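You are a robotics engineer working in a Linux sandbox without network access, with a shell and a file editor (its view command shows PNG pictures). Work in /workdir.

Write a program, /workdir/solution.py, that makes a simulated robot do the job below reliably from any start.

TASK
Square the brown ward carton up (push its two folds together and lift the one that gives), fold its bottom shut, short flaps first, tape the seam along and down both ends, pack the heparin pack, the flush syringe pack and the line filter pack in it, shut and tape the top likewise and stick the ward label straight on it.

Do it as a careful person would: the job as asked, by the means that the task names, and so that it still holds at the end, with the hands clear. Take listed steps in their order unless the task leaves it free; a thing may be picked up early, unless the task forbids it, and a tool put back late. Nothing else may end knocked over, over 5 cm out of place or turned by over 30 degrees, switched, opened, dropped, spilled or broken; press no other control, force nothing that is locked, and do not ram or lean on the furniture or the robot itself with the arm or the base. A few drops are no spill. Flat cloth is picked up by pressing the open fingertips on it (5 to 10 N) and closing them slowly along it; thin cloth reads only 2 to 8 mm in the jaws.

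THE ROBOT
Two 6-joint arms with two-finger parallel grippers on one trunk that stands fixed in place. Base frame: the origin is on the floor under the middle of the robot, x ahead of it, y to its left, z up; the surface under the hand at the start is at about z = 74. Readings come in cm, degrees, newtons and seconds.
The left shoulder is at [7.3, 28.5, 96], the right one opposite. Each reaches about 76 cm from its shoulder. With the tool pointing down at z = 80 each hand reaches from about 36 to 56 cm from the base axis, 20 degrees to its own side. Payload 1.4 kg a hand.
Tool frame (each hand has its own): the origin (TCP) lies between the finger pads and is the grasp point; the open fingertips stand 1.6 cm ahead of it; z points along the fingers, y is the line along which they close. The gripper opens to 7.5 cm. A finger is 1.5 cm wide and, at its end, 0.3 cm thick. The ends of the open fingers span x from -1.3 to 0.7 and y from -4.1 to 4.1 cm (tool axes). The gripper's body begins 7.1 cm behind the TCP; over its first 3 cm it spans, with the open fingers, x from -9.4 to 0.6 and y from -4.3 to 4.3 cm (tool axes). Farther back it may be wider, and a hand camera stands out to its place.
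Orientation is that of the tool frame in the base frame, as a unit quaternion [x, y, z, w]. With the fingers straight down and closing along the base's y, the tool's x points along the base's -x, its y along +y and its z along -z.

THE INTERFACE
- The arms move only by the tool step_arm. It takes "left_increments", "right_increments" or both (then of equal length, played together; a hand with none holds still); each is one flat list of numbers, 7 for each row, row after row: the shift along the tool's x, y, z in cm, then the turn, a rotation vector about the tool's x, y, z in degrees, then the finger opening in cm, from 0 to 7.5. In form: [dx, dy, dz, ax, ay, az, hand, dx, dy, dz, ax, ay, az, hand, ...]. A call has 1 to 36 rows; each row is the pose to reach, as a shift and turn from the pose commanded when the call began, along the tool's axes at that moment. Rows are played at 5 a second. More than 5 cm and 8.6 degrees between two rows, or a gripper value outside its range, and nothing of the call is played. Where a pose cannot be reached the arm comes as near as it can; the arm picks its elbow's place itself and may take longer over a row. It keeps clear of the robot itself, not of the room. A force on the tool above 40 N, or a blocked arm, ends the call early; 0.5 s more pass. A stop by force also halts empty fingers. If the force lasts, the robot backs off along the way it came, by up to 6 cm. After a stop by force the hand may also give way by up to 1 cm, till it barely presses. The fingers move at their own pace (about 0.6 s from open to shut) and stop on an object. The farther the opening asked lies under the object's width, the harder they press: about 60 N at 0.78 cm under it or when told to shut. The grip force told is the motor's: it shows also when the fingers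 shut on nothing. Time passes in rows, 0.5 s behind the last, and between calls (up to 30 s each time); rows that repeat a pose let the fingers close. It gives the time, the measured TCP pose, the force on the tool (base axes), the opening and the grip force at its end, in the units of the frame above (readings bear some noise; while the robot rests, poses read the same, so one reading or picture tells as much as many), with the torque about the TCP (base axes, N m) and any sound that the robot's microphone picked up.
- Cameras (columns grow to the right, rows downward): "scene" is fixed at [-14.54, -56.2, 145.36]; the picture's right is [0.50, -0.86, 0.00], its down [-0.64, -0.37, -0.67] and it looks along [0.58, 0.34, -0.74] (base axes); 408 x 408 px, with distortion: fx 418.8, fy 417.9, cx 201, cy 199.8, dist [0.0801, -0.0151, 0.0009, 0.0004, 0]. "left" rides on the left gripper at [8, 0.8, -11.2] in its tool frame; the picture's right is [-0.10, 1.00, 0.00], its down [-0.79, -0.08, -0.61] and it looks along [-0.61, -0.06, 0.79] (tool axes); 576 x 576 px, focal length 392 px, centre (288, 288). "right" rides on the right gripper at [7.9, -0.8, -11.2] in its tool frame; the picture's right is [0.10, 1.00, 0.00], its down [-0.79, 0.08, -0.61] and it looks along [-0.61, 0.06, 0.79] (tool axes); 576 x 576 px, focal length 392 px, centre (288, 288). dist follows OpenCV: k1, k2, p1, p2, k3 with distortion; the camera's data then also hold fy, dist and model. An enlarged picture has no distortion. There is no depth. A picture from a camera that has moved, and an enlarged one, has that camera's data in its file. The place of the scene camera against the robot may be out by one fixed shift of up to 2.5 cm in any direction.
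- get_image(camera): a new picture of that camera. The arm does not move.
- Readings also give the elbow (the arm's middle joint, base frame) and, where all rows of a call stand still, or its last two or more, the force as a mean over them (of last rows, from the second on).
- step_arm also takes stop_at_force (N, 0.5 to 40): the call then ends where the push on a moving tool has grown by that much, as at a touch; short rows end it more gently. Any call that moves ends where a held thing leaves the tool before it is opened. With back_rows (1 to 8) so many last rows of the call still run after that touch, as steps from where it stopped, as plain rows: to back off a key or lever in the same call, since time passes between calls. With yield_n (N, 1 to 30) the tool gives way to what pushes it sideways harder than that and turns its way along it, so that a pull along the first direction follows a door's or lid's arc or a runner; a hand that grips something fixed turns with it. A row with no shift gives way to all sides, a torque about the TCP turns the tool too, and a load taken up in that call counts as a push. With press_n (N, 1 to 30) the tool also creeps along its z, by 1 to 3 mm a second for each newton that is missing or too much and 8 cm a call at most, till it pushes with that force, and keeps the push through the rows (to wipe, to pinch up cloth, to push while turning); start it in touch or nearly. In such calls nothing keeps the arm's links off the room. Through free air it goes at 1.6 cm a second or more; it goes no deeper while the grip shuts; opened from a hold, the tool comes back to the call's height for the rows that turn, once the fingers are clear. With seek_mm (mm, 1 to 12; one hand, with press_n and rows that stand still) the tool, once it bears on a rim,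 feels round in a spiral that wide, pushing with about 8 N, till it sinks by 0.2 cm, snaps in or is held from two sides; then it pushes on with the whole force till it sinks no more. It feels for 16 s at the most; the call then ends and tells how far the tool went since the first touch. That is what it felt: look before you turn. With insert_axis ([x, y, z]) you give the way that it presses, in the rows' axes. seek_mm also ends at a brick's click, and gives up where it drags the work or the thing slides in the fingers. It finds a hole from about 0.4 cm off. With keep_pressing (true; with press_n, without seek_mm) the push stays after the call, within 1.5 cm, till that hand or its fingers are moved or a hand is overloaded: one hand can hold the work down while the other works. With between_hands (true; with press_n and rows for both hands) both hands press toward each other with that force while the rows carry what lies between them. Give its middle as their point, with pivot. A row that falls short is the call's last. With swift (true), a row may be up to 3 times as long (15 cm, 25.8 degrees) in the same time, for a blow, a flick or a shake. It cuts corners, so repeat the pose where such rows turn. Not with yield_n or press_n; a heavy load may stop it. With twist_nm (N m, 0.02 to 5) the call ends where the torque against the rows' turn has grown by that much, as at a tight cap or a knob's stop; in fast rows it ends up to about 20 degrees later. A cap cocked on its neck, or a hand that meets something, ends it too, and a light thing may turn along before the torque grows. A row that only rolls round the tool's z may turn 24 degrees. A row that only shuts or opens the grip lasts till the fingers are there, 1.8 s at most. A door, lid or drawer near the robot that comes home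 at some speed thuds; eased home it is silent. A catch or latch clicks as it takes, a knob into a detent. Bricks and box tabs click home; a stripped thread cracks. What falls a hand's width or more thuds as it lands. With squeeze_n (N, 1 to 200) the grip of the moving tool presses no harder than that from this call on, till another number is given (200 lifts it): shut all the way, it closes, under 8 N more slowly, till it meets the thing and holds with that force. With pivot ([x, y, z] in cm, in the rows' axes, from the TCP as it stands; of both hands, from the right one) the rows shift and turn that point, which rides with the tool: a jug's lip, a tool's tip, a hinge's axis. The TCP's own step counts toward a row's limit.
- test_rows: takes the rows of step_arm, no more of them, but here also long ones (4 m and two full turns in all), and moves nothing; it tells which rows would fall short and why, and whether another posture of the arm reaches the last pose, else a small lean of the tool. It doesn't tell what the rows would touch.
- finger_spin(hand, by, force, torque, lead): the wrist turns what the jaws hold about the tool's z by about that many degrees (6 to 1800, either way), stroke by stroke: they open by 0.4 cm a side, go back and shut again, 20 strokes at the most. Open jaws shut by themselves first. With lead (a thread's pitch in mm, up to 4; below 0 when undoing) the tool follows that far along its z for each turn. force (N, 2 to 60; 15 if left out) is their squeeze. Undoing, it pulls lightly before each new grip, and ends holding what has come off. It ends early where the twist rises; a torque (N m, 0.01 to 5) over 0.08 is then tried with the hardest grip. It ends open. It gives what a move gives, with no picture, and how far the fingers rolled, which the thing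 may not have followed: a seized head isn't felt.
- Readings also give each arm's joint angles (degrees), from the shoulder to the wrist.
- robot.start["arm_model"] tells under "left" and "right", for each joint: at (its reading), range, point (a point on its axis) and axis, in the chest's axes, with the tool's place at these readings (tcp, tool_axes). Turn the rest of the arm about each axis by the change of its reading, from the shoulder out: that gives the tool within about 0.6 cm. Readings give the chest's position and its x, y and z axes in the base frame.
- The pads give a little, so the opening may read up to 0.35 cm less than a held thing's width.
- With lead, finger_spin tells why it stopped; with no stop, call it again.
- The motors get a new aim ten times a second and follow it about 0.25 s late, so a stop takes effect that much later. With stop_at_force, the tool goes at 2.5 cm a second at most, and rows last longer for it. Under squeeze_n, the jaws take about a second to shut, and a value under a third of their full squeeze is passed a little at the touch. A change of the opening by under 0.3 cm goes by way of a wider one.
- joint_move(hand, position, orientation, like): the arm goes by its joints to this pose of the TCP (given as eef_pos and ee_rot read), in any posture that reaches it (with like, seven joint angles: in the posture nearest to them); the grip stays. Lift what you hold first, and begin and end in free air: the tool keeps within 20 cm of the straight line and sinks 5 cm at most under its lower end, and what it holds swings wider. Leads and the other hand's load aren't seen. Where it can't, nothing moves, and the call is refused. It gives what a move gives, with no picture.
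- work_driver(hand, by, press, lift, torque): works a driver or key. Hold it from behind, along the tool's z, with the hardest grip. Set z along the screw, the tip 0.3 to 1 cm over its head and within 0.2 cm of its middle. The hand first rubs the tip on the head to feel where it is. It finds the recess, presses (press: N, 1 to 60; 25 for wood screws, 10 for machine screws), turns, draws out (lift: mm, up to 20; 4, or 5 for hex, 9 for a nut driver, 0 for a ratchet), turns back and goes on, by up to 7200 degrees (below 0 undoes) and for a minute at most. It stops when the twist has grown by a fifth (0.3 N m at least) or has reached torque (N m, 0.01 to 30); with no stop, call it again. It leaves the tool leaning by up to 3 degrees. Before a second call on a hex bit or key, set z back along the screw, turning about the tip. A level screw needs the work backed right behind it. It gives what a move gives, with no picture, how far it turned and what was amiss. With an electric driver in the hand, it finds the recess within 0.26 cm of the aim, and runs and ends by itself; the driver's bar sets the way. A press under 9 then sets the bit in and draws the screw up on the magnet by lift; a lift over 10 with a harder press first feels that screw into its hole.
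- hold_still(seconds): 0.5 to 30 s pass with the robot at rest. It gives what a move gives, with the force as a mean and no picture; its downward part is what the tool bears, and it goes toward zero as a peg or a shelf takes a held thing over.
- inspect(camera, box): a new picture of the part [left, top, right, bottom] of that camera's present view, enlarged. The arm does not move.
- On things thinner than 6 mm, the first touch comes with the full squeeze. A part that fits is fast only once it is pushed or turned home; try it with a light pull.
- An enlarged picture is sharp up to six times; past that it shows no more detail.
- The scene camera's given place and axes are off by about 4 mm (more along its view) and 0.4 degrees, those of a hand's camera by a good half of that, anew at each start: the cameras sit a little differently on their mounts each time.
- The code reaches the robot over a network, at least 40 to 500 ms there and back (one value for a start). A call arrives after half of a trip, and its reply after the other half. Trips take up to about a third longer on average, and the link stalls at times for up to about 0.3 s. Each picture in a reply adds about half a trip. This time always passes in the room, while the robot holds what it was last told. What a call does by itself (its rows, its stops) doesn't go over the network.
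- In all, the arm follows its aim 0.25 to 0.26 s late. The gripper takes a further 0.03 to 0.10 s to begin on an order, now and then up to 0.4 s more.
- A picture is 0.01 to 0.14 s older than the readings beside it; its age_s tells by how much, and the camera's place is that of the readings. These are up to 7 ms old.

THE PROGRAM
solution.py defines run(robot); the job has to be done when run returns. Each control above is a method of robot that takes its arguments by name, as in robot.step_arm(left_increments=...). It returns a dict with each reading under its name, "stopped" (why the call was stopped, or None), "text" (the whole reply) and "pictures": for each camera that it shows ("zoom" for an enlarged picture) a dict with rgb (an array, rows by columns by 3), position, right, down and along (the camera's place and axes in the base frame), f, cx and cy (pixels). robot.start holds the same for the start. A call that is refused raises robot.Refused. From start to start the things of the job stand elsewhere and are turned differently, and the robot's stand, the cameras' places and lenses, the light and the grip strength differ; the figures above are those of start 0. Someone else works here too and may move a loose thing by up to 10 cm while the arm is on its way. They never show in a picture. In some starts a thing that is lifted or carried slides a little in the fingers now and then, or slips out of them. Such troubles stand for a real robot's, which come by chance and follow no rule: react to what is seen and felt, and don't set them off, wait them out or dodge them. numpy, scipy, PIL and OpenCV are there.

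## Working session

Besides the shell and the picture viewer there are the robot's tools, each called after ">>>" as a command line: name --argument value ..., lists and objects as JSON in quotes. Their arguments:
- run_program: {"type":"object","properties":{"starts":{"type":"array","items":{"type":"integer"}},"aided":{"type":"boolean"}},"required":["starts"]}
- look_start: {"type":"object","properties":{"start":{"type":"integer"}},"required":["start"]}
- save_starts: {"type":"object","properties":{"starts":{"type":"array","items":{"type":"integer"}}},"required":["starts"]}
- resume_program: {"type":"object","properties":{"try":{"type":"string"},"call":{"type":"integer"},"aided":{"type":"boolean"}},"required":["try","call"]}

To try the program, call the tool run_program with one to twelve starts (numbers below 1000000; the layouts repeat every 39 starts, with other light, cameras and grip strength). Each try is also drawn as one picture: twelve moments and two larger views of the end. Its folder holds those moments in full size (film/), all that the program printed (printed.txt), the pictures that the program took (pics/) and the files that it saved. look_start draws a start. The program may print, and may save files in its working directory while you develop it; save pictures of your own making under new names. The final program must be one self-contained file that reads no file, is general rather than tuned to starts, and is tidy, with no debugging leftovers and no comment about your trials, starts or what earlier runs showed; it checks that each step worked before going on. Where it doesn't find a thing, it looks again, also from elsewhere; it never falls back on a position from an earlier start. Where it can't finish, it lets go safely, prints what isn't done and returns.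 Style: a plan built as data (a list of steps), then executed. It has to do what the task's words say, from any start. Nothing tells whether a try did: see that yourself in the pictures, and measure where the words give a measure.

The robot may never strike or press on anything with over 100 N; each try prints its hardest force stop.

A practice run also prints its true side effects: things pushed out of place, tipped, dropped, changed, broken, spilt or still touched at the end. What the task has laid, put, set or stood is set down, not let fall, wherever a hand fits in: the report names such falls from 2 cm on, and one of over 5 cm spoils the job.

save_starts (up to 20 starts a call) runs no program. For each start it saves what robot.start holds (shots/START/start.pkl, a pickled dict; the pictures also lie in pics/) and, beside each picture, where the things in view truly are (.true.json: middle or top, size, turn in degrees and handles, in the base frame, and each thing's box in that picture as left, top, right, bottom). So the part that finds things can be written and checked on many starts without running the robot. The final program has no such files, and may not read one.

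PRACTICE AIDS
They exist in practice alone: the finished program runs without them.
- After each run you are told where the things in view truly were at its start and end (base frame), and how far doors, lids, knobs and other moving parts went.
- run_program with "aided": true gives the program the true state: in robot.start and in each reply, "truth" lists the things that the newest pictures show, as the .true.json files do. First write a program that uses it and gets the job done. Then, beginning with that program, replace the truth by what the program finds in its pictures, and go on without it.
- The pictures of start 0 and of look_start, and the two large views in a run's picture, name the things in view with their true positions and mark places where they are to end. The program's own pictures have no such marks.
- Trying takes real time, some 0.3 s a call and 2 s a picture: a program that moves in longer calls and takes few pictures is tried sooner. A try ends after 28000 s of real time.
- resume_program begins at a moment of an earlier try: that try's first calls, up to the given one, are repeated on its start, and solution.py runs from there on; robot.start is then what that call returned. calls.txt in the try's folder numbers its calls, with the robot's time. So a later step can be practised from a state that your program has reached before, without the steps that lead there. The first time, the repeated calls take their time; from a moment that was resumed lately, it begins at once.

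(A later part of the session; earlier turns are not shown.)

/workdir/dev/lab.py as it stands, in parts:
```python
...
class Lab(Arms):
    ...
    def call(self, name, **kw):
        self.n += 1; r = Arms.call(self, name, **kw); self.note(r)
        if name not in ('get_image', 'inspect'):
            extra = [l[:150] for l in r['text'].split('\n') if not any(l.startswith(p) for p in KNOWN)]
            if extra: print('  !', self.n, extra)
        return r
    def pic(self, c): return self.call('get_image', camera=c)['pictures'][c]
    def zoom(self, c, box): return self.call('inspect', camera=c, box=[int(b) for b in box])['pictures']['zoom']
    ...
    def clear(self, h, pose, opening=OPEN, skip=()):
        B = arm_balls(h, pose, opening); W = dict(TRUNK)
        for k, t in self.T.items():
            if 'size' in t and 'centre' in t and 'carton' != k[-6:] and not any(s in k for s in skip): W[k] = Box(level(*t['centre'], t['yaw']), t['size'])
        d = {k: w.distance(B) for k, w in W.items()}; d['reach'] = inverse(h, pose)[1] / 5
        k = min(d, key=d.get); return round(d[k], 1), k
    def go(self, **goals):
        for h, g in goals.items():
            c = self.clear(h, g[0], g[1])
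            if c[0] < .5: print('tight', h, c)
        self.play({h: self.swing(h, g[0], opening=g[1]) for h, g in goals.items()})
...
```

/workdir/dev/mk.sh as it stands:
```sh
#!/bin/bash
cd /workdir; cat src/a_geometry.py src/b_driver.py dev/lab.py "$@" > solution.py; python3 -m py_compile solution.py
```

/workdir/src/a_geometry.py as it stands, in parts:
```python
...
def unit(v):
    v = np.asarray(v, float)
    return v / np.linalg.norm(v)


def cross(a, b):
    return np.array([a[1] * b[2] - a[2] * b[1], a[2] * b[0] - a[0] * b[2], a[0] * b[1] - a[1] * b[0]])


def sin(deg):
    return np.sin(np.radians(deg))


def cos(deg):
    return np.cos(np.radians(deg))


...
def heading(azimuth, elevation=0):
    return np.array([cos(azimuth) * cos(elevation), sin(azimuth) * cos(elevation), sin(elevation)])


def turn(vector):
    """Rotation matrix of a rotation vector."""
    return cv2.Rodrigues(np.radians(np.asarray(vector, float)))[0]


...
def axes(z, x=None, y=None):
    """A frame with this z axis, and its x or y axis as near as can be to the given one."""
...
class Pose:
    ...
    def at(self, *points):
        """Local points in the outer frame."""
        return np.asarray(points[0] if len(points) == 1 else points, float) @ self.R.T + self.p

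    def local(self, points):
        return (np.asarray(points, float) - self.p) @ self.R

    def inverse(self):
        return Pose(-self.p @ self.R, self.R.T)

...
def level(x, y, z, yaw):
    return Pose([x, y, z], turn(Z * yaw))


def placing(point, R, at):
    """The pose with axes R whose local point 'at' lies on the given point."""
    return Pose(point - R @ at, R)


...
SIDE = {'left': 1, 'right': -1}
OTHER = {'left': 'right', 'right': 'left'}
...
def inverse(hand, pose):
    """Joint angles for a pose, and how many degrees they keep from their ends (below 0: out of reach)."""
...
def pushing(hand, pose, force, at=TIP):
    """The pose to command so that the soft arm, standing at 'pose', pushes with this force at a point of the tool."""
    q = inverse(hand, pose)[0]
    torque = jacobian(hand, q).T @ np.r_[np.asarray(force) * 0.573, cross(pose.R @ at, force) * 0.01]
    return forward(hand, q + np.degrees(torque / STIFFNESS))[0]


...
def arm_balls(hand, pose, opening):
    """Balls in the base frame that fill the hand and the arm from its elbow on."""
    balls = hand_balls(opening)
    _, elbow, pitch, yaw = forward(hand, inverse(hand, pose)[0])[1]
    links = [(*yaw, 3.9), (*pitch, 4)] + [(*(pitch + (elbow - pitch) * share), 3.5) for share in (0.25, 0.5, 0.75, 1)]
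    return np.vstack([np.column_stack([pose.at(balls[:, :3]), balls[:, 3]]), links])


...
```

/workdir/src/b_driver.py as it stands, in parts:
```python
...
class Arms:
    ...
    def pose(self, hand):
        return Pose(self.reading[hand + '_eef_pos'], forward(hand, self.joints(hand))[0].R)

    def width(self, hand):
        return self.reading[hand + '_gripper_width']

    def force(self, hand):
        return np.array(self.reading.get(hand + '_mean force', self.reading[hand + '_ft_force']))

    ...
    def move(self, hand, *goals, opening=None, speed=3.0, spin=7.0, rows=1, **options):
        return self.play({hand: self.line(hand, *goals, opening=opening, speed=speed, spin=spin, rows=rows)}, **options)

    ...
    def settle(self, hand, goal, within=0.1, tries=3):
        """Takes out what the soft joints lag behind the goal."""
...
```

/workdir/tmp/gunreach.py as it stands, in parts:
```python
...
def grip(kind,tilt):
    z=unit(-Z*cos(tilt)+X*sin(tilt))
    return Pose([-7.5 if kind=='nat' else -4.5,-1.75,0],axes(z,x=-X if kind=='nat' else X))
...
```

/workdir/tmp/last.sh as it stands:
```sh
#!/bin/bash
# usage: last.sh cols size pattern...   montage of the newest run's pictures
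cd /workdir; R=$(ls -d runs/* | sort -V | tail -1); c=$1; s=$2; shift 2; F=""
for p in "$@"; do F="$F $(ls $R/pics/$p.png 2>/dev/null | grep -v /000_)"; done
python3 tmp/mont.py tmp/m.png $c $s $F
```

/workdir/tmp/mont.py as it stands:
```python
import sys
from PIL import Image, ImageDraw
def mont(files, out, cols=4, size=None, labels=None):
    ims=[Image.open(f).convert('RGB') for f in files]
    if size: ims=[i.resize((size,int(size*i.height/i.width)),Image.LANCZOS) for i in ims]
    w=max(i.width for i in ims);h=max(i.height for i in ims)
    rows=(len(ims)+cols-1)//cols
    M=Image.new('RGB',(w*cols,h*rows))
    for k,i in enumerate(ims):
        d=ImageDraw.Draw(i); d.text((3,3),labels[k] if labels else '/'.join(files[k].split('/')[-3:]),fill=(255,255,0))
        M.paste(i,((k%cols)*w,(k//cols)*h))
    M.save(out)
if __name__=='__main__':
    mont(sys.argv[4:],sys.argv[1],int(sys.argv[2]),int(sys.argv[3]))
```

View /workdir/tmp/m.png

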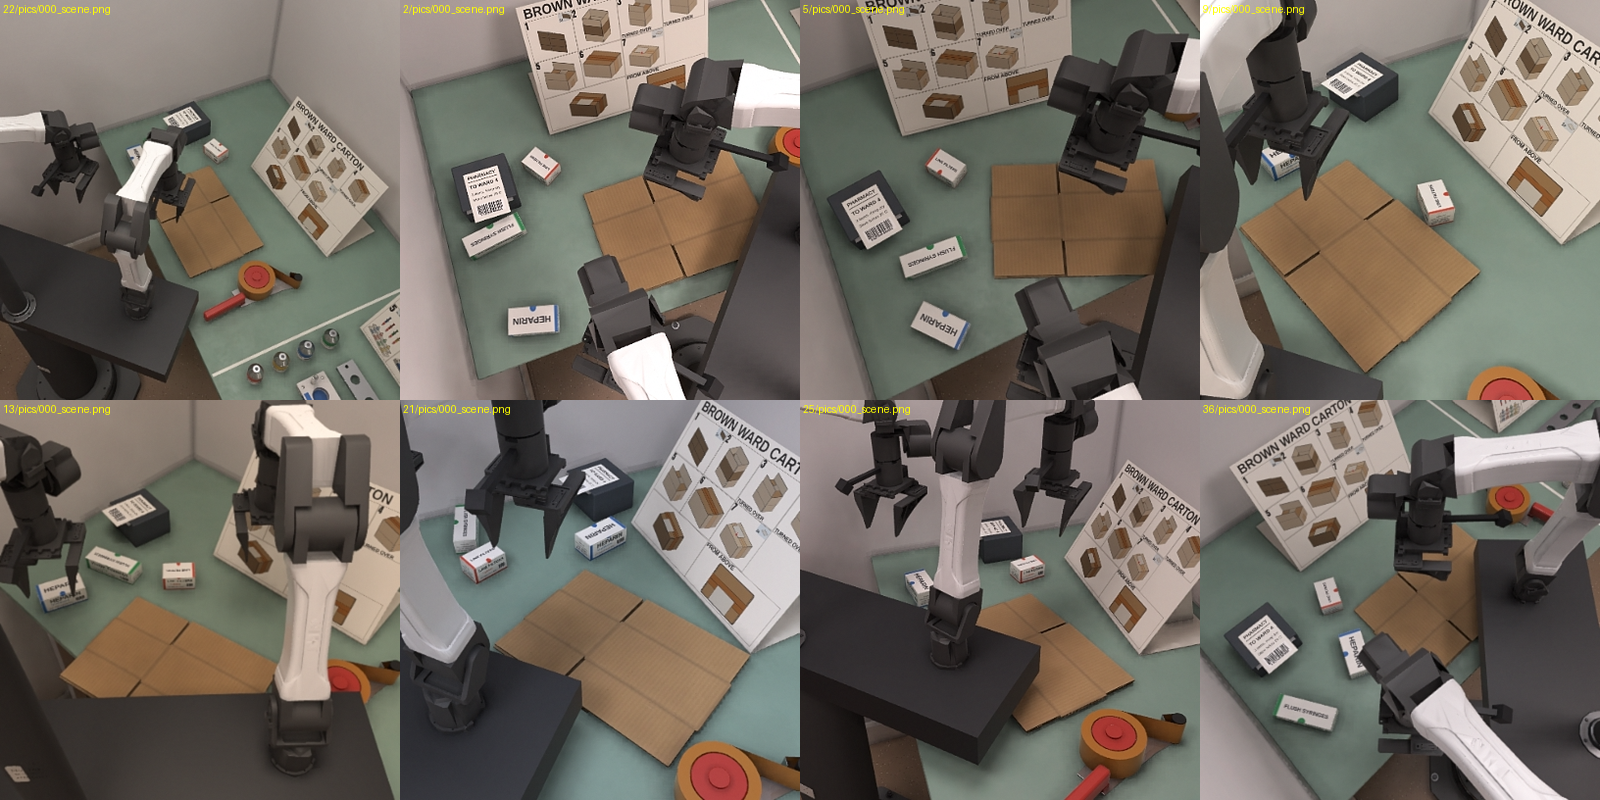

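```bash
cd /workdir; python3 tmp/mont.py tmp/m.png 3 520 runs/006_start19/pics/*zoom.png
```

```text
(no output)
```

View /workdir/tmp/m.png

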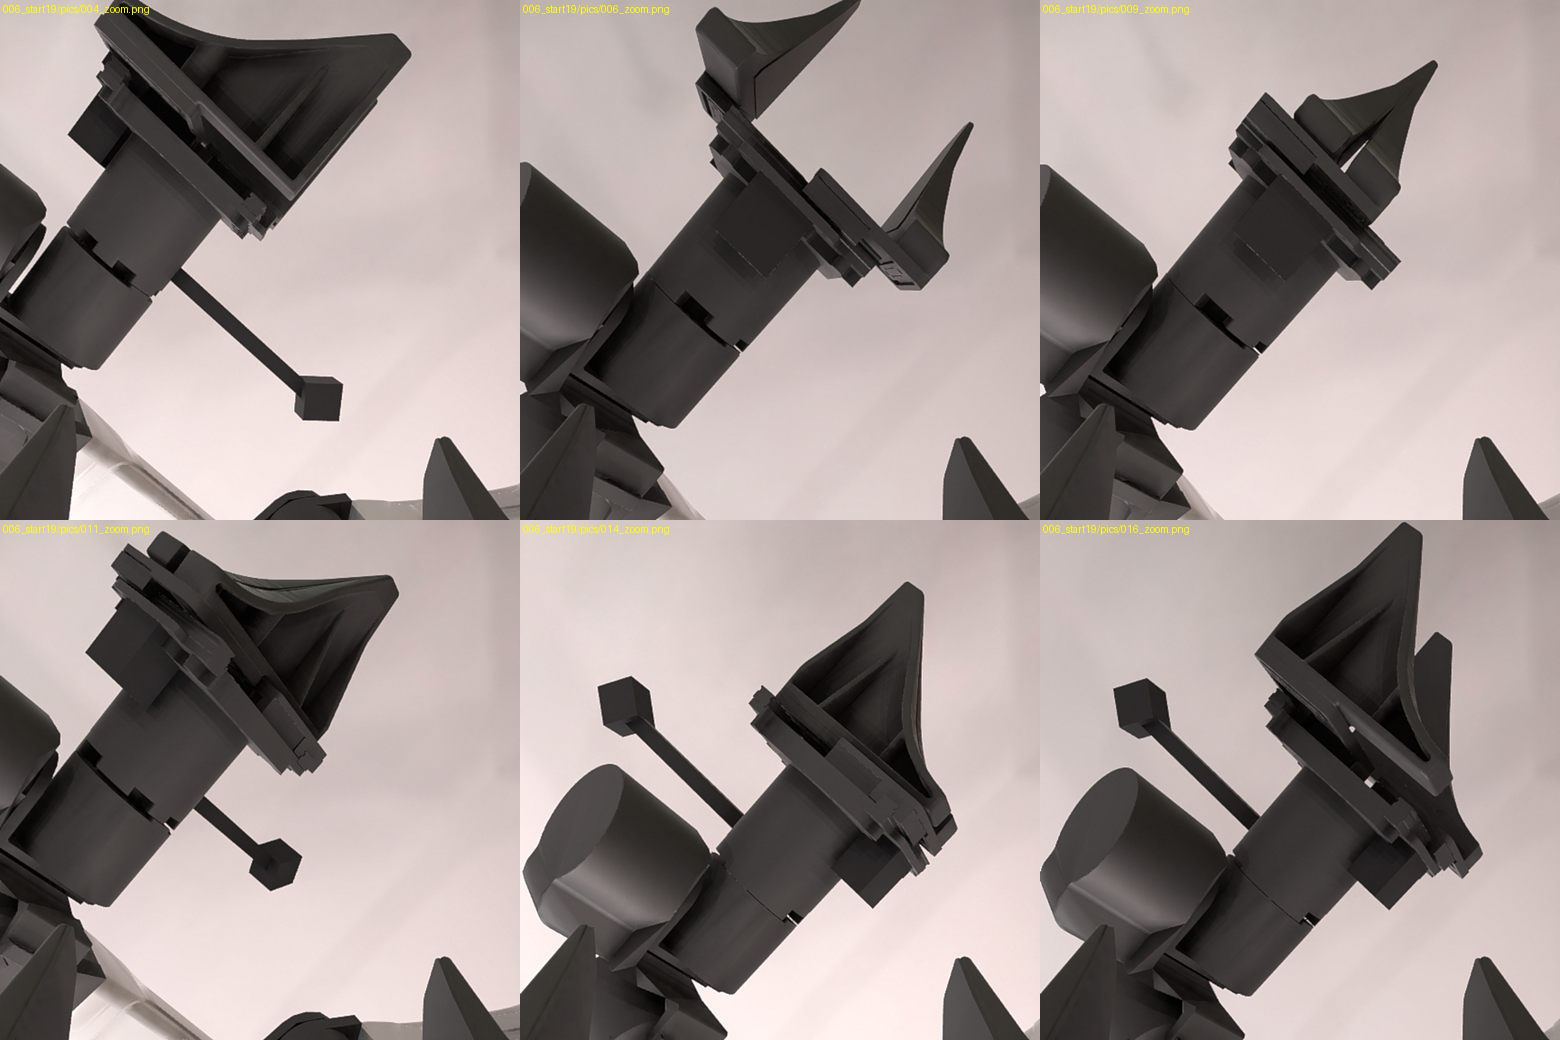

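```bash
cd /workdir; cat >> dev/lab.py <<'E'
def cam_mount(h):
    s=SIDE[h]; al=unit([-.61,-.06*s,.79]); r=unit([-.10*s,1,0]); return Pose([8,.8*s,-11.2],axes(al,x=r))
def eye_pose(b,h,target,dist,azs,els,skip=()):
    bestp=None
    for a in azs:
      for e in els:
        d=heading(a,-e)
        for r in range(0,360,20):
            C=Pose(np.asarray(target)-d*dist,axes(d,x=cross(d,Z))@turn(Z*r)); P=C@cam_mount(h).inverse()
            m=min(inverse(h,P)[1]/5,4); q=inverse(h,P)[0]
            if m<=0: continue
            B=arm_balls(h,P,7.5); O=arm_balls(OTHER[h],b.command[OTHER[h]],7.5)
            m=min(m,b.clear(h,P,skip=skip)[0],(B[:,2]-B[:,3]).min()-76,(np.linalg.norm(B[:,None,:3]-O[None,:,:3],axis=2)-B[:,None,3]-O[None,:,3]).min()-2)-abs(q[5])*.003
            if bestp is None or m>bestp[0]: bestp=(m,P,a,e,r)
    if bestp[0]<1: print('eye tight',bestp[0],bestp[2:])
    return bestp[1]
def project(p,P):
    d=np.asarray(P,float)-p['position'];z=d@p['along']
    return np.stack([p['cx']+p['f']*(d@p['right'])/z,p['cy']+p['f']*(d@p['down'])/z],-1)
def zoom_at(b,h,P,size):
    C=b.pose(h)@cam_mount(h); l=C.local(P); c=288+392*l[:2]/l[2]; r=392*size/2/l[2]; c=np.clip(c,r,576-r)
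    return b.zoom(h,[*(c-r),*(c+r)])
E
cat > dev/g1.py <<'E'
ROLLER=np.array([14.15,-5,0])
def gun(b):
    t=b.T['red tape gun']; return level(*t['centre'],t['yaw'])
def gs(b,tag):
    t=b.T['red tape gun']; print('#',b.n,tag,'red tape gun' in b.fresh,t['centre'],t['yaw'],t['tilt'],t.get('handles'),b.force('right'),b.reading['right_ft_torque'],b.width('right'))
def trial(b):
    G=gun(b); NAT=Pose([-7.5,-1.75,0],axes(-Z,x=-X))
    b.go(right=(G@NAT+Z*14,5.5)); zoom_at(b,'right',G.at(9,-2,0),16); gs(b,'above')
    b.move('right',G@NAT+Z*.3,speed=2); b.settle('right',G@NAT); gs(b,'open')
    b.grip('right',0); b.move('right',b.command['right']+Z*8,speed=1.5); b.call('hold_still',seconds=1); b.pic('right'); gs(b,'lifted')
    G2=level(41,-35,78.1,72)
    b.go(right=(G2@NAT+Z*8,0)); b.pic('scene'); gs(b,'turned')
    b.move('right',G2@NAT,speed=1); b.grip('right',5.5); b.move('right',b.command['right']+Z*12); b.pic('right'); gs(b,'laid')
    G=gun(b) if 0 else G2
    REV=Pose([-5,-1.75,0],axes(-Z*cos(25)+X*sin(25),x=X))
    b.go(right=(G@REV+Z*10,4.5)); b.pic('right'); gs(b,'rev above')
    b.move('right',G@REV,speed=2); b.settle('right',G@REV); b.pic('right'); gs(b,'rev at')
    b.grip('right',0); b.move('right',b.command['right']+Z*10,speed=1.5); b.pic('right'); gs(b,'lifted')
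    d=heading(115); psi=-70
    def up(P,psi):
        x=-d*cos(psi)+Z*sin(psi); y=d*sin(psi)+Z*cos(psi)
        return placing(P,np.column_stack([x,y,cross(x,y)]),ROLLER)@REV
    P=np.array([49,-36,76.3])
    b.go(right=(up(P+Z*5,psi),0)); b.pic('right'); gs(b,'upright'); zoom_at(b,'right',P+Z*7,16)
    b.go(left=(eye_pose(b,'left',P+Z*3,32,range(-90,-20,15),(15,25,35)),7.5)); b.pic('left'); zoom_at(b,'left',P+Z*6,12)
    b.pic('scene')
E
dev/mk.sh dev/g1.py; python3 dev/dry.py 22 v | grep -v '^#'
```

```text
call 3: r red tape gun -3.0
call 4: r red tape gun -3.3
call 5: r red tape gun -3.3
call 6: r red tape gun -3.0 28 calls
```

>>> run_program --starts '[22]' --aided true

```text
start 22: the program ran to its end; ended at 49 s after 29 calls; force stops 0; side effects: wc gun is still touched; picture: runs/024_start22/film.png
truly, at the start (base frame, cm): brown ward carton middle [51.3, -27.7, 74.2], turned -133.0 degrees; heparin pack middle [60.4, -4.8, 76.1], turned -135.0 degrees; brown ward carton inside top [47.9, -24.5, 81.8], turned -133.0 degrees; flush syringe pack middle [67.6, -9.9, 75.8], turned -116.0 degrees; line filter pack middle [73.7, -28.7, 76.0], turned 63.0 degrees; ward label middle [79.2, -13.8, 81.5], turned -128.0 degrees; brown ward carton back bottom flap middle [34.4, -32.4, 75.1], turned to 0.0 degrees (shut 90.0, open 0.0); brown ward carton back wall middle [41.1, -38.7, 75.1], turned to 178.0 degrees (shut 90.0, open 0.0); brown ward carton front bottom flap middle [44.6, -21.5, 74.2], turned to 0.0 degrees (shut 90.0, open 0.0); brown ward carton left bottom flap middle [47.3, -19.2, 74.8], turned to 0.0 degrees (shut 90.0, open 0.0); red tape gun middle [26.2, -54.9, 76.9], turned -41.0 degrees; brown ward carton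 back top flap middle [47.7, -44.9, 75.1], turned to 0.0 degrees (shut 90.0, open 0.0); brown ward carton left wall middle [53.7, -25.2, 74.8], turned to 2.0 degrees (shut 90.0, open 0.0); brown ward carton front top flap middle [58.0, -34.0, 74.2], turned to 0.0 degrees (shut 90.0, open 0.0); brown ward carton left top flap middle [60.1, -31.1, 74.8], turned to 0.0 degrees (shut 90.0, open 0.0)
truly, at the end (base frame, cm): brown ward carton middle [51.3, -27.7, 74.2], turned -133.0 degrees; heparin pack middle [60.4, -4.8, 76.1], turned -135.0 degrees; brown ward carton inside top [47.9, -24.5, 81.8], turned -133.0 degrees; flush syringe pack middle [67.6, -9.9, 75.8], turned -116.0 degrees; line filter pack middle [73.7, -28.7, 76.0], turned 63.0 degrees; ward label middle [79.2, -13.8, 81.5], turned -128.0 degrees; red tape gun middle [47.2, -35.7, 94.3], turned -83.0 degrees; brown ward carton left bottom flap middle [47.3, -19.2, 74.8], turned to 0.0 degrees (shut 90.0, open 0.0); brown ward carton front bottom flap middle [44.7, -21.5, 74.2], turned to 0.1 degrees (shut 90.0, open 0.0); brown ward carton left wall middle [53.7, -25.2, 74.8], turned to 2.0 degrees (shut 90.0, open 0.0); brown ward carton back bottom flap middle [34.4, -32.4, 75.1], turned to 0.5 degrees (shut 90.0, open 0.0); brown ward carton left top flap middle [60.1, -31.2, 74.8], turned to 0.0 degrees (shut 90.0, open 0.0); brown ward carton back wall middle [41.0, -38.7, 75.1], turned to 178.0 degrees (shut 90.0, open 0.0); brown ward carton front top flap middle [58.0, -34.0, 74.2], turned to -0.0 degrees (shut 90.0, open 0.0); brown ward carton back top flap middle [47.7, -44.9, 75.1], turned to 0.0 degrees (shut 90.0, open 0.0); label feeder middle [81.2, -15.4, 77.7], turned -128.0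 degrees
truly, parts that move: brown ward carton back bottom flap turns from 90 (shut) to 0 (open) degrees: 0 at the start, 0 to 0.5 on the way, 0.5 at the end; brown ward carton back wall turns from 90 (shut) to 0 (open) degrees: 178 at the start, 178 to 178 on the way, 178 at the end; brown ward carton front bottom flap turns from 90 (shut) to 0 (open) degrees: 0 at the start, 0 to 0.1 on the way, 0.1 at the end; brown ward carton left bottom flap turns from 90 (shut) to 0 (open) degrees: 0 at the start, 0 to 0 on the way, 0 at the end; brown ward carton back top flap turns from 90 (shut) to 0 (open) degrees: 0 at the start, 0 to 0 on the way, 0 at the end; brown ward carton left wall turns from 90 (shut) to 0 (open) degrees: 2 at the start, 2 to 2 on the way, 2 at the end; brown ward carton front top flap turns from 90 (shut) to 0 (open) degrees: 0 at the start, 0 to 0 on the way, -0 at the end; brown ward carton left top flap turns from 90 (shut) to 0 (open) degrees: 0 at the start, 0 to 0 on the way, 0 at the end
# 2 above True [26.2, -54.9, 76.9] -41.0 0 [[17.9, -50.2, 76.9]] [0.5 1.2 0.2] [0.01, -0.01, 0.0] 5.52
# 4 open True [26.2, -54.9, 76.9] -41.0 0 [[17.9, -50.2, 76.9]] [-0.9  1.9  0.2] [0.04, 0.01, -0.05] 5.52
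# 8 lifted True [26.3, -53.9, 84.4] -38.0 1 [[17.8, -49.6, 84.6]] [-0.03 -0.04 -4.91] [0.21, 0.34, -0.01] 2.19
# 10 turned True [40.9, -34.6, 86.2] 75.0 1 [[40.2, -44.1, 86.4]] [-1.3  0.5 -5.3] [-0.42, 0.03, -0.01] 2.19
# 14 laid True [40.9, -34.6, 78.2] 76.0 0 [[40.3, -44.1, 78.2]] [-0.7  0.7 -1. ] [0.01, -0.02, -0.02] 5.47
# 16 rev above True [40.9, -34.6, 78.2] 76.0 0 [[40.3, -44.1, 78.2]] [-0.5  0.8 -0.2] [-0.02, 0.02, 0.02] 4.48
# 19 rev at True [40.9, -34.6, 78.2] 76.0 0 [[40.3, -44.1, 78.2]] [-1.6  0.6 -0.1] [0.01, -0.02, 0.0] 4.48
# 22 lifted True [40.6, -35.2, 86.9] 75.0 3 [[39.8, -44.7, 87.3]] [-0.6  0.3 -5.3] [-0.32, -0.03, 0.0] 2.18
# 24 upright True [47.2, -35.7, 94.2] -83.0 84 [[46.1, -31.3, 102.5]] [-0.6 -0.3 -4.6] [0.14, 0.03, 0.0] 2.18
```

```bash
cd /workdir; tmp/last.sh 3 520 '002_zoom' '019_right' '024_right' '025_zoom' '027_left' '028_zoom'; ls runs/024_start22/pics/*.png | xargs -n1 basename | tr '\n' ' '
```

```text
000_left.png 000_right.png 000_scene.png 002_zoom.png 010_right.png 012_scene.png 017_right.png 020_right.png 023_right.png 027_right.png 030_right.png 031_zoom.png 034_left.png 035_zoom.png 036_scene.png 
```

View /workdir/tmp/m.png

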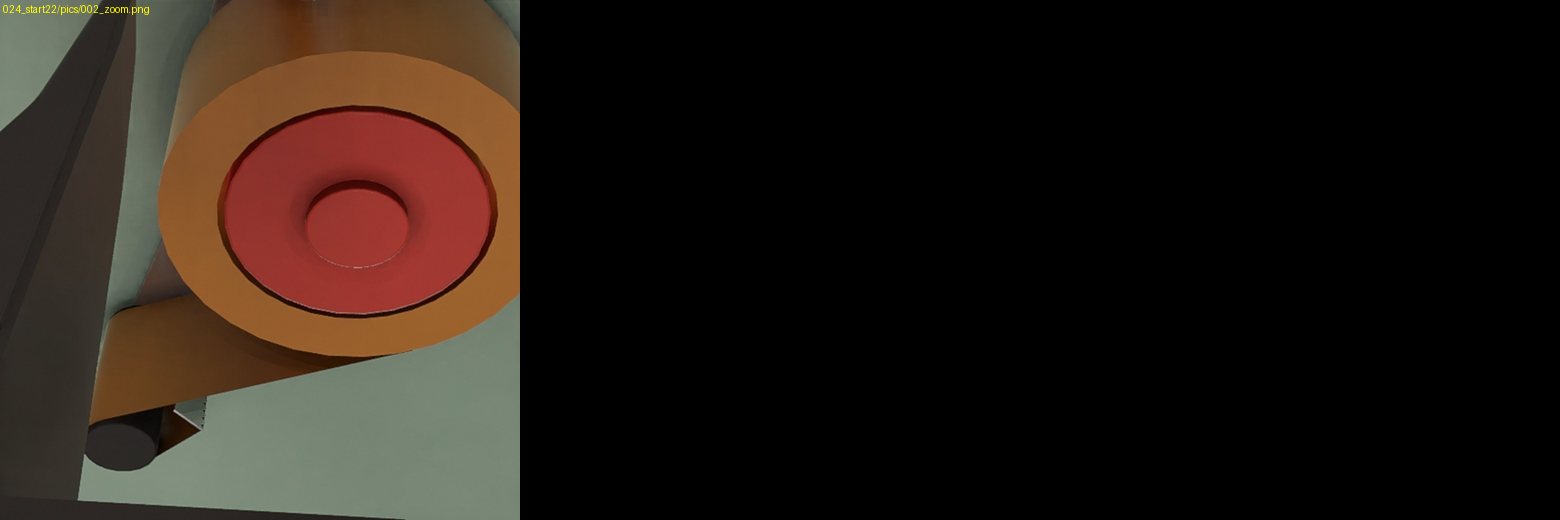

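```bash
cd /workdir; tmp/last.sh 3 520 '023_right' '030_right' '031_zoom' '034_left' '035_zoom' 036_scene
```

```text
(no output)
```

View /workdir/tmp/m.png

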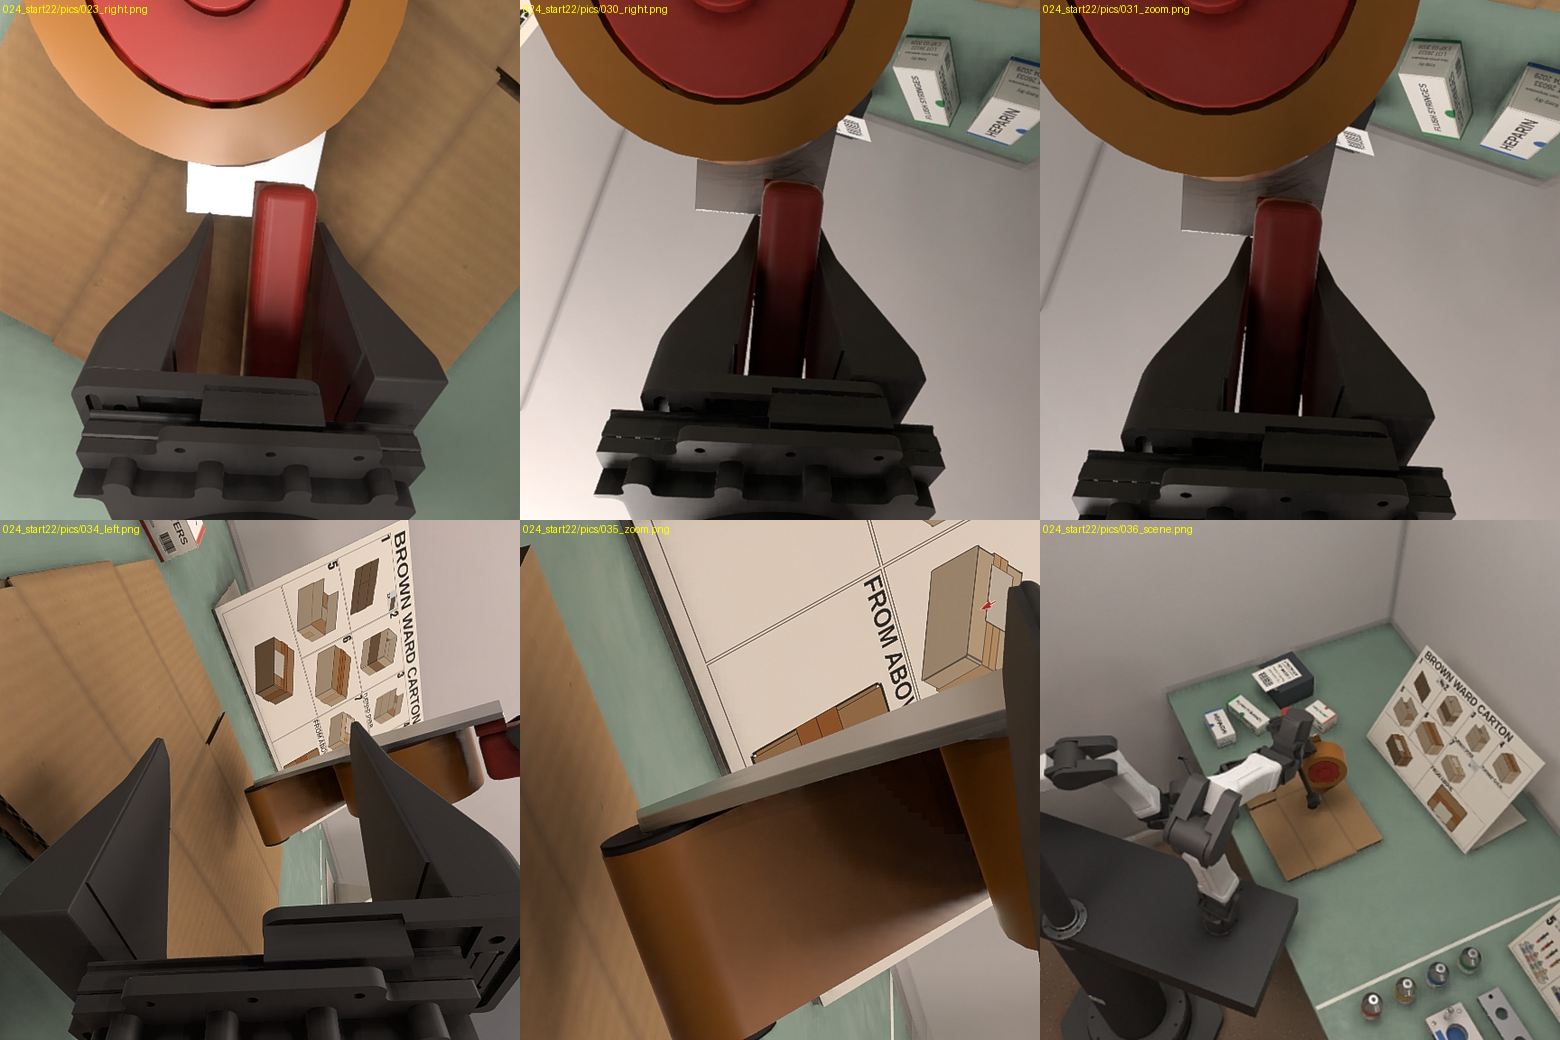

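```bash
cd /workdir; cat >> dev/lab.py <<'E'
def szoom(b,P,size):
    p=b.robot.start['pictures'].get('scene') or b.pic('scene'); b.robot.start['pictures']['scene']=p
    c=project(p,P); r=p['f']*size/2/((np.asarray(P)-p['position'])@p['along']); c=np.clip(c,r,408-r)
    return b.zoom('scene',[*(c-r),*(c+r)])
E
cat > dev/g2.py <<'E'
ROLLER=np.array([14.15,-5,0]); REV=Pose([-5,-1.75,0],axes(-Z*cos(25)+X*sin(25),x=X)); RL=REV.local(ROLLER)
def trial(b):
    b.opening['right']=0
    d=heading(115)
    def up(P,psi):
        x=-d*cos(psi)+Z*sin(psi); y=d*sin(psi)+Z*cos(psi)
        return placing(P,np.column_stack([x,y,cross(x,y)]),ROLLER)@REV
    def gs(tag):
        t=b.T['red tape gun']; print('#',b.n,tag,t['centre'],t['yaw'],t['tilt'],b.pose('right').at(RL),b.force('right'),b.reading['right_ft_torque'],b.T['brown ward carton']['centre'])
    P=np.array([50,-38,76.3]); 
    b.move('left',b.command['left']+np.array([-4,8,4]))
    b.move('right',up(P+Z*3,-70)); szoom(b,P+Z*3+d*5,24); gs('above')
    for z in (1.5,.5,-.5,-1.5):
        b.move('right',up(P+Z*z,-70),rows=3); gs(z)
    for s in (3,6,10):
        b.move('right',up(P-Z*1.5+d*s,-70),speed=.6); szoom(b,P+Z*3+d*5,24); gs(('pull',s))
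    for z in (1,4):
        b.move('right',up(P+Z*z+d*10,-70),speed=.6); szoom(b,P+Z*3+d*5,24); gs(('lift',z))
    b.pic('left')
E
dev/mk.sh dev/g2.py; cat runs/024_start22/calls.txt | tail -3
```

```text
27 48.2 s get_image
28 48.6 s inspect
29 49.1 s get_image
```

>>> resume_program --try "024_start22" --call 29 --aided true

```text
start 22: the program ran to its end; ended at 70 s after 18 calls; force stops 0; side effects: wc gun is still touched; picture: runs/025_start22/film.png
truly, at the start (base frame, cm): brown ward carton middle [51.3, -27.7, 74.2], turned -133.0 degrees; heparin pack middle [60.4, -4.8, 76.1], turned -135.0 degrees; brown ward carton inside top [47.9, -24.5, 81.8], turned -133.0 degrees; flush syringe pack middle [67.6, -9.9, 75.8], turned -116.0 degrees; line filter pack middle [73.7, -28.7, 76.0], turned 63.0 degrees; ward label middle [79.2, -13.8, 81.5], turned -128.0 degrees; brown ward carton back bottom flap middle [34.4, -32.4, 75.1], turned to 0.0 degrees (shut 90.0, open 0.0); brown ward carton back wall middle [41.1, -38.7, 75.1], turned to 178.0 degrees (shut 90.0, open 0.0); brown ward carton front bottom flap middle [44.6, -21.5, 74.2], turned to 0.0 degrees (shut 90.0, open 0.0); brown ward carton left bottom flap middle [47.3, -19.2, 74.8], turned to 0.0 degrees (shut 90.0, open 0.0); red tape gun middle [26.2, -54.9, 76.9], turned -41.0 degrees; brown ward carton back top flap middle [47.7, -44.9, 75.1], turned to 0.0 degrees (shut 90.0, open 0.0); brown ward carton left wall middle [53.7, -25.2, 74.8], turned to 2.0 degrees (shut 90.0, open 0.0); brown ward carton front top flap middle [58.0, -34.0, 74.2], turned to 0.0 degrees (shut 90.0, open 0.0); brown ward carton left top flap middle [60.1, -31.1, 74.8], turned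 to 0.0 degrees (shut 90.0, open 0.0)
truly, at the end (base frame, cm): brown ward carton middle [51.3, -27.7, 74.2], turned -133.0 degrees; heparin pack middle [60.4, -4.8, 76.1], turned -135.0 degrees; brown ward carton inside top [47.9, -24.5, 81.8], turned -133.0 degrees; flush syringe pack middle [67.6, -9.9, 75.8], turned -116.0 degrees; line filter pack middle [73.7, -28.7, 76.0], turned 63.0 degrees; ward label middle [79.2, -13.8, 81.5], turned -128.0 degrees; red tape gun middle [45.4, -29.4, 94.6], turned -71.0 degrees; brown ward carton left bottom flap middle [47.3, -19.2, 74.8], turned to 0.1 degrees (shut 90.0, open 0.0); brown ward carton front bottom flap middle [44.6, -21.5, 74.2], turned to 0.0 degrees (shut 90.0, open 0.0); brown ward carton left wall middle [53.7, -25.2, 74.8], turned to 2.0 degrees (shut 90.0, open 0.0); brown ward carton back bottom flap middle [34.4, -32.4, 75.1], turned to 0.5 degrees (shut 90.0, open 0.0); brown ward carton back wall middle [41.1, -38.7, 75.1], turned to 178.0 degrees (shut 90.0, open 0.0); brown ward carton right bottom flap middle [32.3, -35.2, 74.4], turned to -0.1 degrees (shut 90.0, open 0.0); brown ward carton left top flap middle [60.1, -31.1, 74.8], turned to 0.0 degrees (shut 90.0, open 0.0); brown ward carton front top flap middle [58.0, -34.0, 74.2], turned to 0.0 degrees (shut 90.0, open 0.0); brown ward carton back top flap middle [47.7, -44.9, 75.1], turned to 0.5 degrees (shut 90.0, open 0.0)
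truly, parts that move: brown ward carton back bottom flap turns from 90 (shut) to 0 (open) degrees: 0 at the start, 0 to 0.5 on the way, 0.5 at the end; brown ward carton back wall turns from 90 (shut) to 0 (open) degrees: 178 at the start, 178 to 178 on the way, 178 at the end; brown ward carton front bottom flap turns from 90 (shut) to 0 (open) degrees: 0 at the start, 0 to 0.1 on the way, 0 at the end; brown ward carton left bottom flap turns from 90 (shut) to 0 (open) degrees: 0 at the start, 0 to 0.1 on the way, 0.1 at the end; brown ward carton back top flap turns from 90 (shut) to 0 (open) degrees: 0 at the start, 0 to 0.5 on the way, 0.5 at the end; brown ward carton left wall turns from 90 (shut) to 0 (open) degrees: 2 at the start, 2 to 2 on the way, 2 at the end; brown ward carton front top flap turns from 90 (shut) to 0 (open) degrees: 0 at the start, 0 to 0 on the way, 0 at the end; brown ward carton left top flap turns from 90 (shut) to 0 (open) degrees: 0 at the start, 0 to 0 on the way, 0 at the end
# 3 above [49.5, -37.8, 94.1] -72.0 88 [ 49.92 -37.67  79.37] [-0.6  0.6 -3.7] [0.18, 0.08, -0.01] [51.3, -27.7, 74.2]
# 4 1.5 [49.7, -37.9, 92.7] -72.0 88 [ 50.1  -37.74  77.87] [-0.1  0.3 -3.7] [0.21, 0.09, -0.01] [51.3, -27.7, 74.2]
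# 5 0.5 [49.8, -37.9, 91.6] -72.0 88 [ 50.15 -37.72  76.86] [ 2.1 -1.  -3.3] [0.17, 0.08, -0.01] [51.3, -27.7, 74.2]
# 6 -0.5 [50.4, -38.1, 91.5] -68.0 89 [ 51.23 -38.05  76.59] [ 0.6  0.1 -1.4] [0.15, 0.07, -0.04] [51.3, -27.7, 74.2]
# 7 -1.5 [51.0, -38.2, 91.4] -64.0 90 [ 52.31 -38.38  76.54] [-0.6  0.8  0.7] [0.06, 0.15, 0.0] [51.3, -27.7, 74.2]
# 9 ('pull', 3) [50.0, -36.1, 91.4] -64.0 90 [ 51.45 -36.46  76.55] [ 1.  -1.1 -0.8] [-0.09, 0.02, 0.04] [51.3, -27.7, 74.2]
# 11 ('pull', 6) [48.8, -33.5, 91.4] -63.0 91 [ 50.47 -33.89  76.52] [ 1.3 -1.2  0.4] [-0.13, 0.05, 0.02] [51.3, -27.7, 74.2]
# 13 ('pull', 10) [47.2, -30.0, 91.4] -63.0 91 [ 48.95 -30.43  76.48] [ 1.1 -1.7  0.5] [-0.2, 0.04, -0.01] [51.3, -27.7, 74.2]
# 15 ('lift', 1) [45.7, -29.6, 91.7] -71.0 87 [ 46.27 -29.57  76.88] [ 0.3 -0.1 -4.9] [0.15, 0.01, 0.0] [51.3, -27.7, 74.2]
# 17 ('lift', 4) [45.4, -29.4, 94.6] -71.0 87 [ 45.94 -29.3   79.8 ] [ 0.3  0.  -4.9] [0.17, 0.06, 0.02] [51.3, -27.7, 74.2]
```

```bash
cd /workdir; tmp/last.sh 4 400 '*_zoom' '*_left'
```

```text
(no output)
```

View /workdir/tmp/m.png

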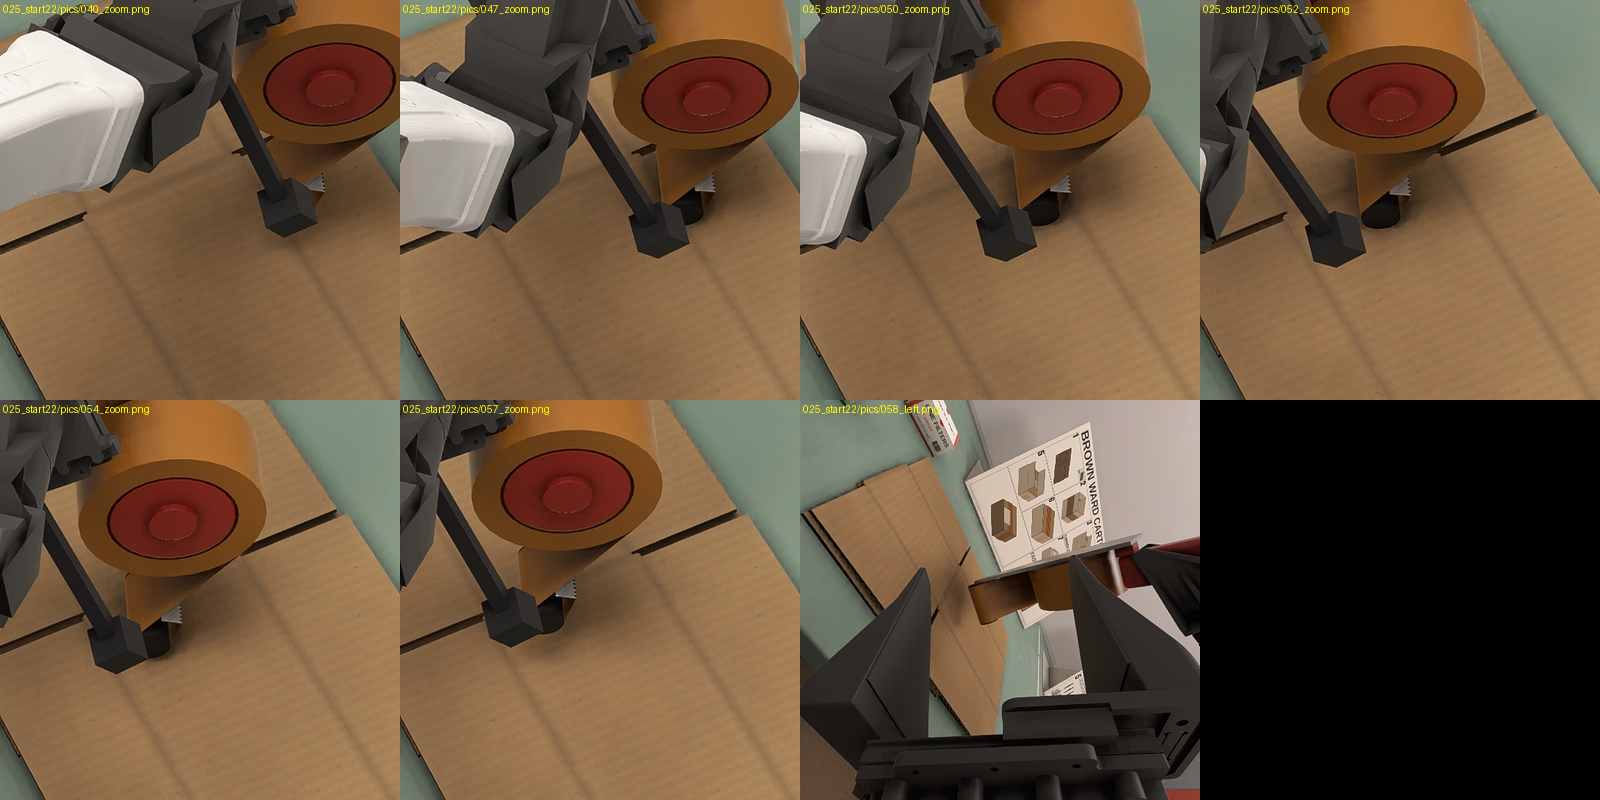

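```bash
cd /workdir; cat > dev/g3.py <<'E'
ROLLER=np.array([14.15,-5,0]); REV=Pose([-5,-1.75,0],axes(-Z*cos(25)+X*sin(25),x=X)); RL=REV.local(ROLLER)
def trial(b):
    b.opening['right']=0
    d=heading(115)
    def up(P,psi):
        x=-d*cos(psi)+Z*sin(psi); y=d*sin(psi)+Z*cos(psi)
        return placing(P,np.column_stack([x,y,cross(x,y)]),ROLLER)@REV
    def gs(tag):
        t=b.T['red tape gun']; print('#',b.n,tag,t['centre'],t['yaw'],t['tilt'],b.pose('right').at(RL),b.force('right'),b.reading['right_ft_torque'])
    P=np.array([50,-38,76.5]); 
    b.move('left',b.command['left']+np.array([-4,8,4]))
    for psi,F in ((-70,12),(-40,12),(-100,12)):
        b.move('right',up(P+Z*3,psi)); b.move('right',up(P,psi),speed=1)
        b.move('right',pushing('right',up(P,psi),-Z*F,RL),rows=5); b.call('hold_still',seconds=1); szoom(b,P+Z*3+d*5,20); gs((psi,'press'))
        b.move('right',pushing('right',up(P+d*6,psi),-Z*F+d*2,RL),speed=.6); szoom(b,P+Z*3+d*5,20); gs('pull')
        b.move('right',up(P+d*6+Z*3,psi),speed=.6); szoom(b,P+Z*3+d*5,20); gs('lift')
E
dev/mk.sh dev/g3.py
```

```text
(no output)
```

>>> resume_program --try "024_start22" --call 29 --aided true

```text
start 22: the program ran to its end; ended at 94 s after 28 calls; force stops 0; side effects: wc gun is still touched; picture: runs/026_start22/film.png
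truly, at the start (base frame, cm): brown ward carton middle [51.3, -27.7, 74.2], turned -133.0 degrees; heparin pack middle [60.4, -4.8, 76.1], turned -135.0 degrees; brown ward carton inside top [47.9, -24.5, 81.8], turned -133.0 degrees; flush syringe pack middle [67.6, -9.9, 75.8], turned -116.0 degrees; line filter pack middle [73.7, -28.7, 76.0], turned 63.0 degrees; ward label middle [79.2, -13.8, 81.5], turned -128.0 degrees; brown ward carton back bottom flap middle [34.4, -32.4, 75.1], turned to 0.0 degrees (shut 90.0, open 0.0); brown ward carton back wall middle [41.1, -38.7, 75.1], turned to 178.0 degrees (shut 90.0, open 0.0); brown ward carton front bottom flap middle [44.6, -21.5, 74.2], turned to 0.0 degrees (shut 90.0, open 0.0); brown ward carton left bottom flap middle [47.3, -19.2, 74.8], turned to 0.0 degrees (shut 90.0, open 0.0); red tape gun middle [26.2, -54.9, 76.9], turned -41.0 degrees; brown ward carton back top flap middle [47.7, -44.9, 75.1], turned to 0.0 degrees (shut 90.0, open 0.0); brown ward carton left wall middle [53.7, -25.2, 74.8], turned to 2.0 degrees (shut 90.0, open 0.0); brown ward carton front top flap middle [58.0, -34.0, 74.2], turned to 0.0 degrees (shut 90.0, open 0.0); brown ward carton left top flap middle [60.1, -31.1, 74.8], turned to 0.0 degrees (shut 90.0, open 0.0)
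truly, at the end (base frame, cm): brown ward carton middle [51.3, -27.7, 74.2], turned -133.0 degrees; heparin pack middle [60.4, -4.8, 76.1], turned -135.0 degrees; brown ward carton inside top [47.9, -24.5, 81.8], turned -133.0 degrees; flush syringe pack middle [67.6, -9.9, 75.8], turned -116.0 degrees; line filter pack middle [73.7, -28.7, 76.0], turned 63.0 degrees; ward label middle [79.2, -13.8, 81.5], turned -128.0 degrees; red tape gun middle [51.1, -39.8, 93.0], turned 126.0 degrees; brown ward carton left bottom flap middle [47.3, -19.2, 74.8], turned to 0.1 degrees (shut 90.0, open 0.0); brown ward carton front bottom flap middle [44.6, -21.5, 74.2], turned to 0.0 degrees (shut 90.0, open 0.0); brown ward carton left wall middle [53.7, -25.2, 74.8], turned to 2.0 degrees (shut 90.0, open 0.0); brown ward carton back top flap middle [47.7, -44.9, 75.1], turned to 0.4 degrees (shut 90.0, open 0.0); brown ward carton back wall middle [41.1, -38.7, 75.1], turned to 178.0 degrees (shut 90.0, open 0.0); brown ward carton front top flap middle [58.0, -34.0, 74.2], turned to 0.1 degrees (shut 90.0, open 0.0); brown ward carton back bottom flap middle [34.4, -32.4, 75.1], turned to 0.5 degrees (shut 90.0, open 0.0); brown ward carton left top flap middle [60.1, -31.1, 74.8], turned to 0.0 degrees (shut 90.0, open 0.0); carton leaflet middle [67.0, -64.3, 87.3], turned -129.0 degrees
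truly, parts that move: brown ward carton back bottom flap turns from 90 (shut) to 0 (open) degrees: 0 at the start, 0 to 0.5 on the way, 0.5 at the end; brown ward carton back wall turns from 90 (shut) to 0 (open) degrees: 178 at the start, 178 to 178 on the way, 178 at the end; brown ward carton front bottom flap turns from 90 (shut) to 0 (open) degrees: 0 at the start, 0 to 0.1 on the way, 0 at the end; brown ward carton left bottom flap turns from 90 (shut) to 0 (open) degrees: 0 at the start, 0 to 0.1 on the way, 0.1 at the end; brown ward carton back top flap turns from 90 (shut) to 0 (open) degrees: 0 at the start, 0 to 0.5 on the way, 0.4 at the end; brown ward carton left wall turns from 90 (shut) to 0 (open) degrees: 2 at the start, 2 to 2 on the way, 2 at the end; brown ward carton front top flap turns from 90 (shut) to 0 (open) degrees: 0 at the start, 0 to 0.1 on the way, 0.1 at the end; brown ward carton left top flap turns from 90 (shut) to 0 (open) degrees: 0 at the start, 0 to 0 on the way, 0 at the end
# 6 (-70, 'press') [49.8, -38.0, 91.5] -71.0 88 [ 49.88 -37.84  76.21] [-1.19  0.55  8.61] [-0.21, 0.05, -0.07]
# 8 pull [47.6, -33.0, 91.5] -69.0 88 [ 47.71 -32.66  76.07] [ 1.  -0.9  8.4] [-0.55, -0.21, 0.0]
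# 10 lift [46.9, -32.8, 93.8] -73.0 87 [ 47.27 -32.65  79.04] [ 1.8 -0.3 -3.4] [0.18, 0.1, -0.02]
# 15 (-40, 'press') [47.2, -31.5, 89.0] -67.0 88 [ 50.63 -38.35  75.51] [-0.49  1.53  6.99] [-0.93, -0.52, 0.03]
# 17 pull [44.9, -26.6, 88.9] -67.0 88 [ 48.46 -33.1   75.46] [ 0.9 -1.4  5. ] [-1.15, -0.59, 0.06]
# 19 lift [44.7, -26.1, 91.8] -66.0 88 [ 48.55 -32.81  78.86] [ 0.6 -0.6 -4.5] [0.27, 0.07, -0.04]
# 24 (-100, 'press') [53.6, -45.7, 90.1] 140.0 88 [ 50.98 -39.54  76.85] [-0.27  0.27  2.66] [0.4, 0.18, 0.0]
# 26 pull [50.8, -39.5, 89.9] 129.0 88 [ 47.87 -32.76  76.87] [ 2.2 -1.1  5.4] [0.43, 0.04, -0.03]
# 28 lift [51.1, -39.8, 93.0] 126.0 89 [ 48.61 -33.06  80.18] [ 0.4 -1.6 -4.3] [0.09, 0.03, -0.02]
```

```bash
cd /workdir; tmp/last.sh 3 400 '*_zoom' '*_left'
```

```text
(no output)
```

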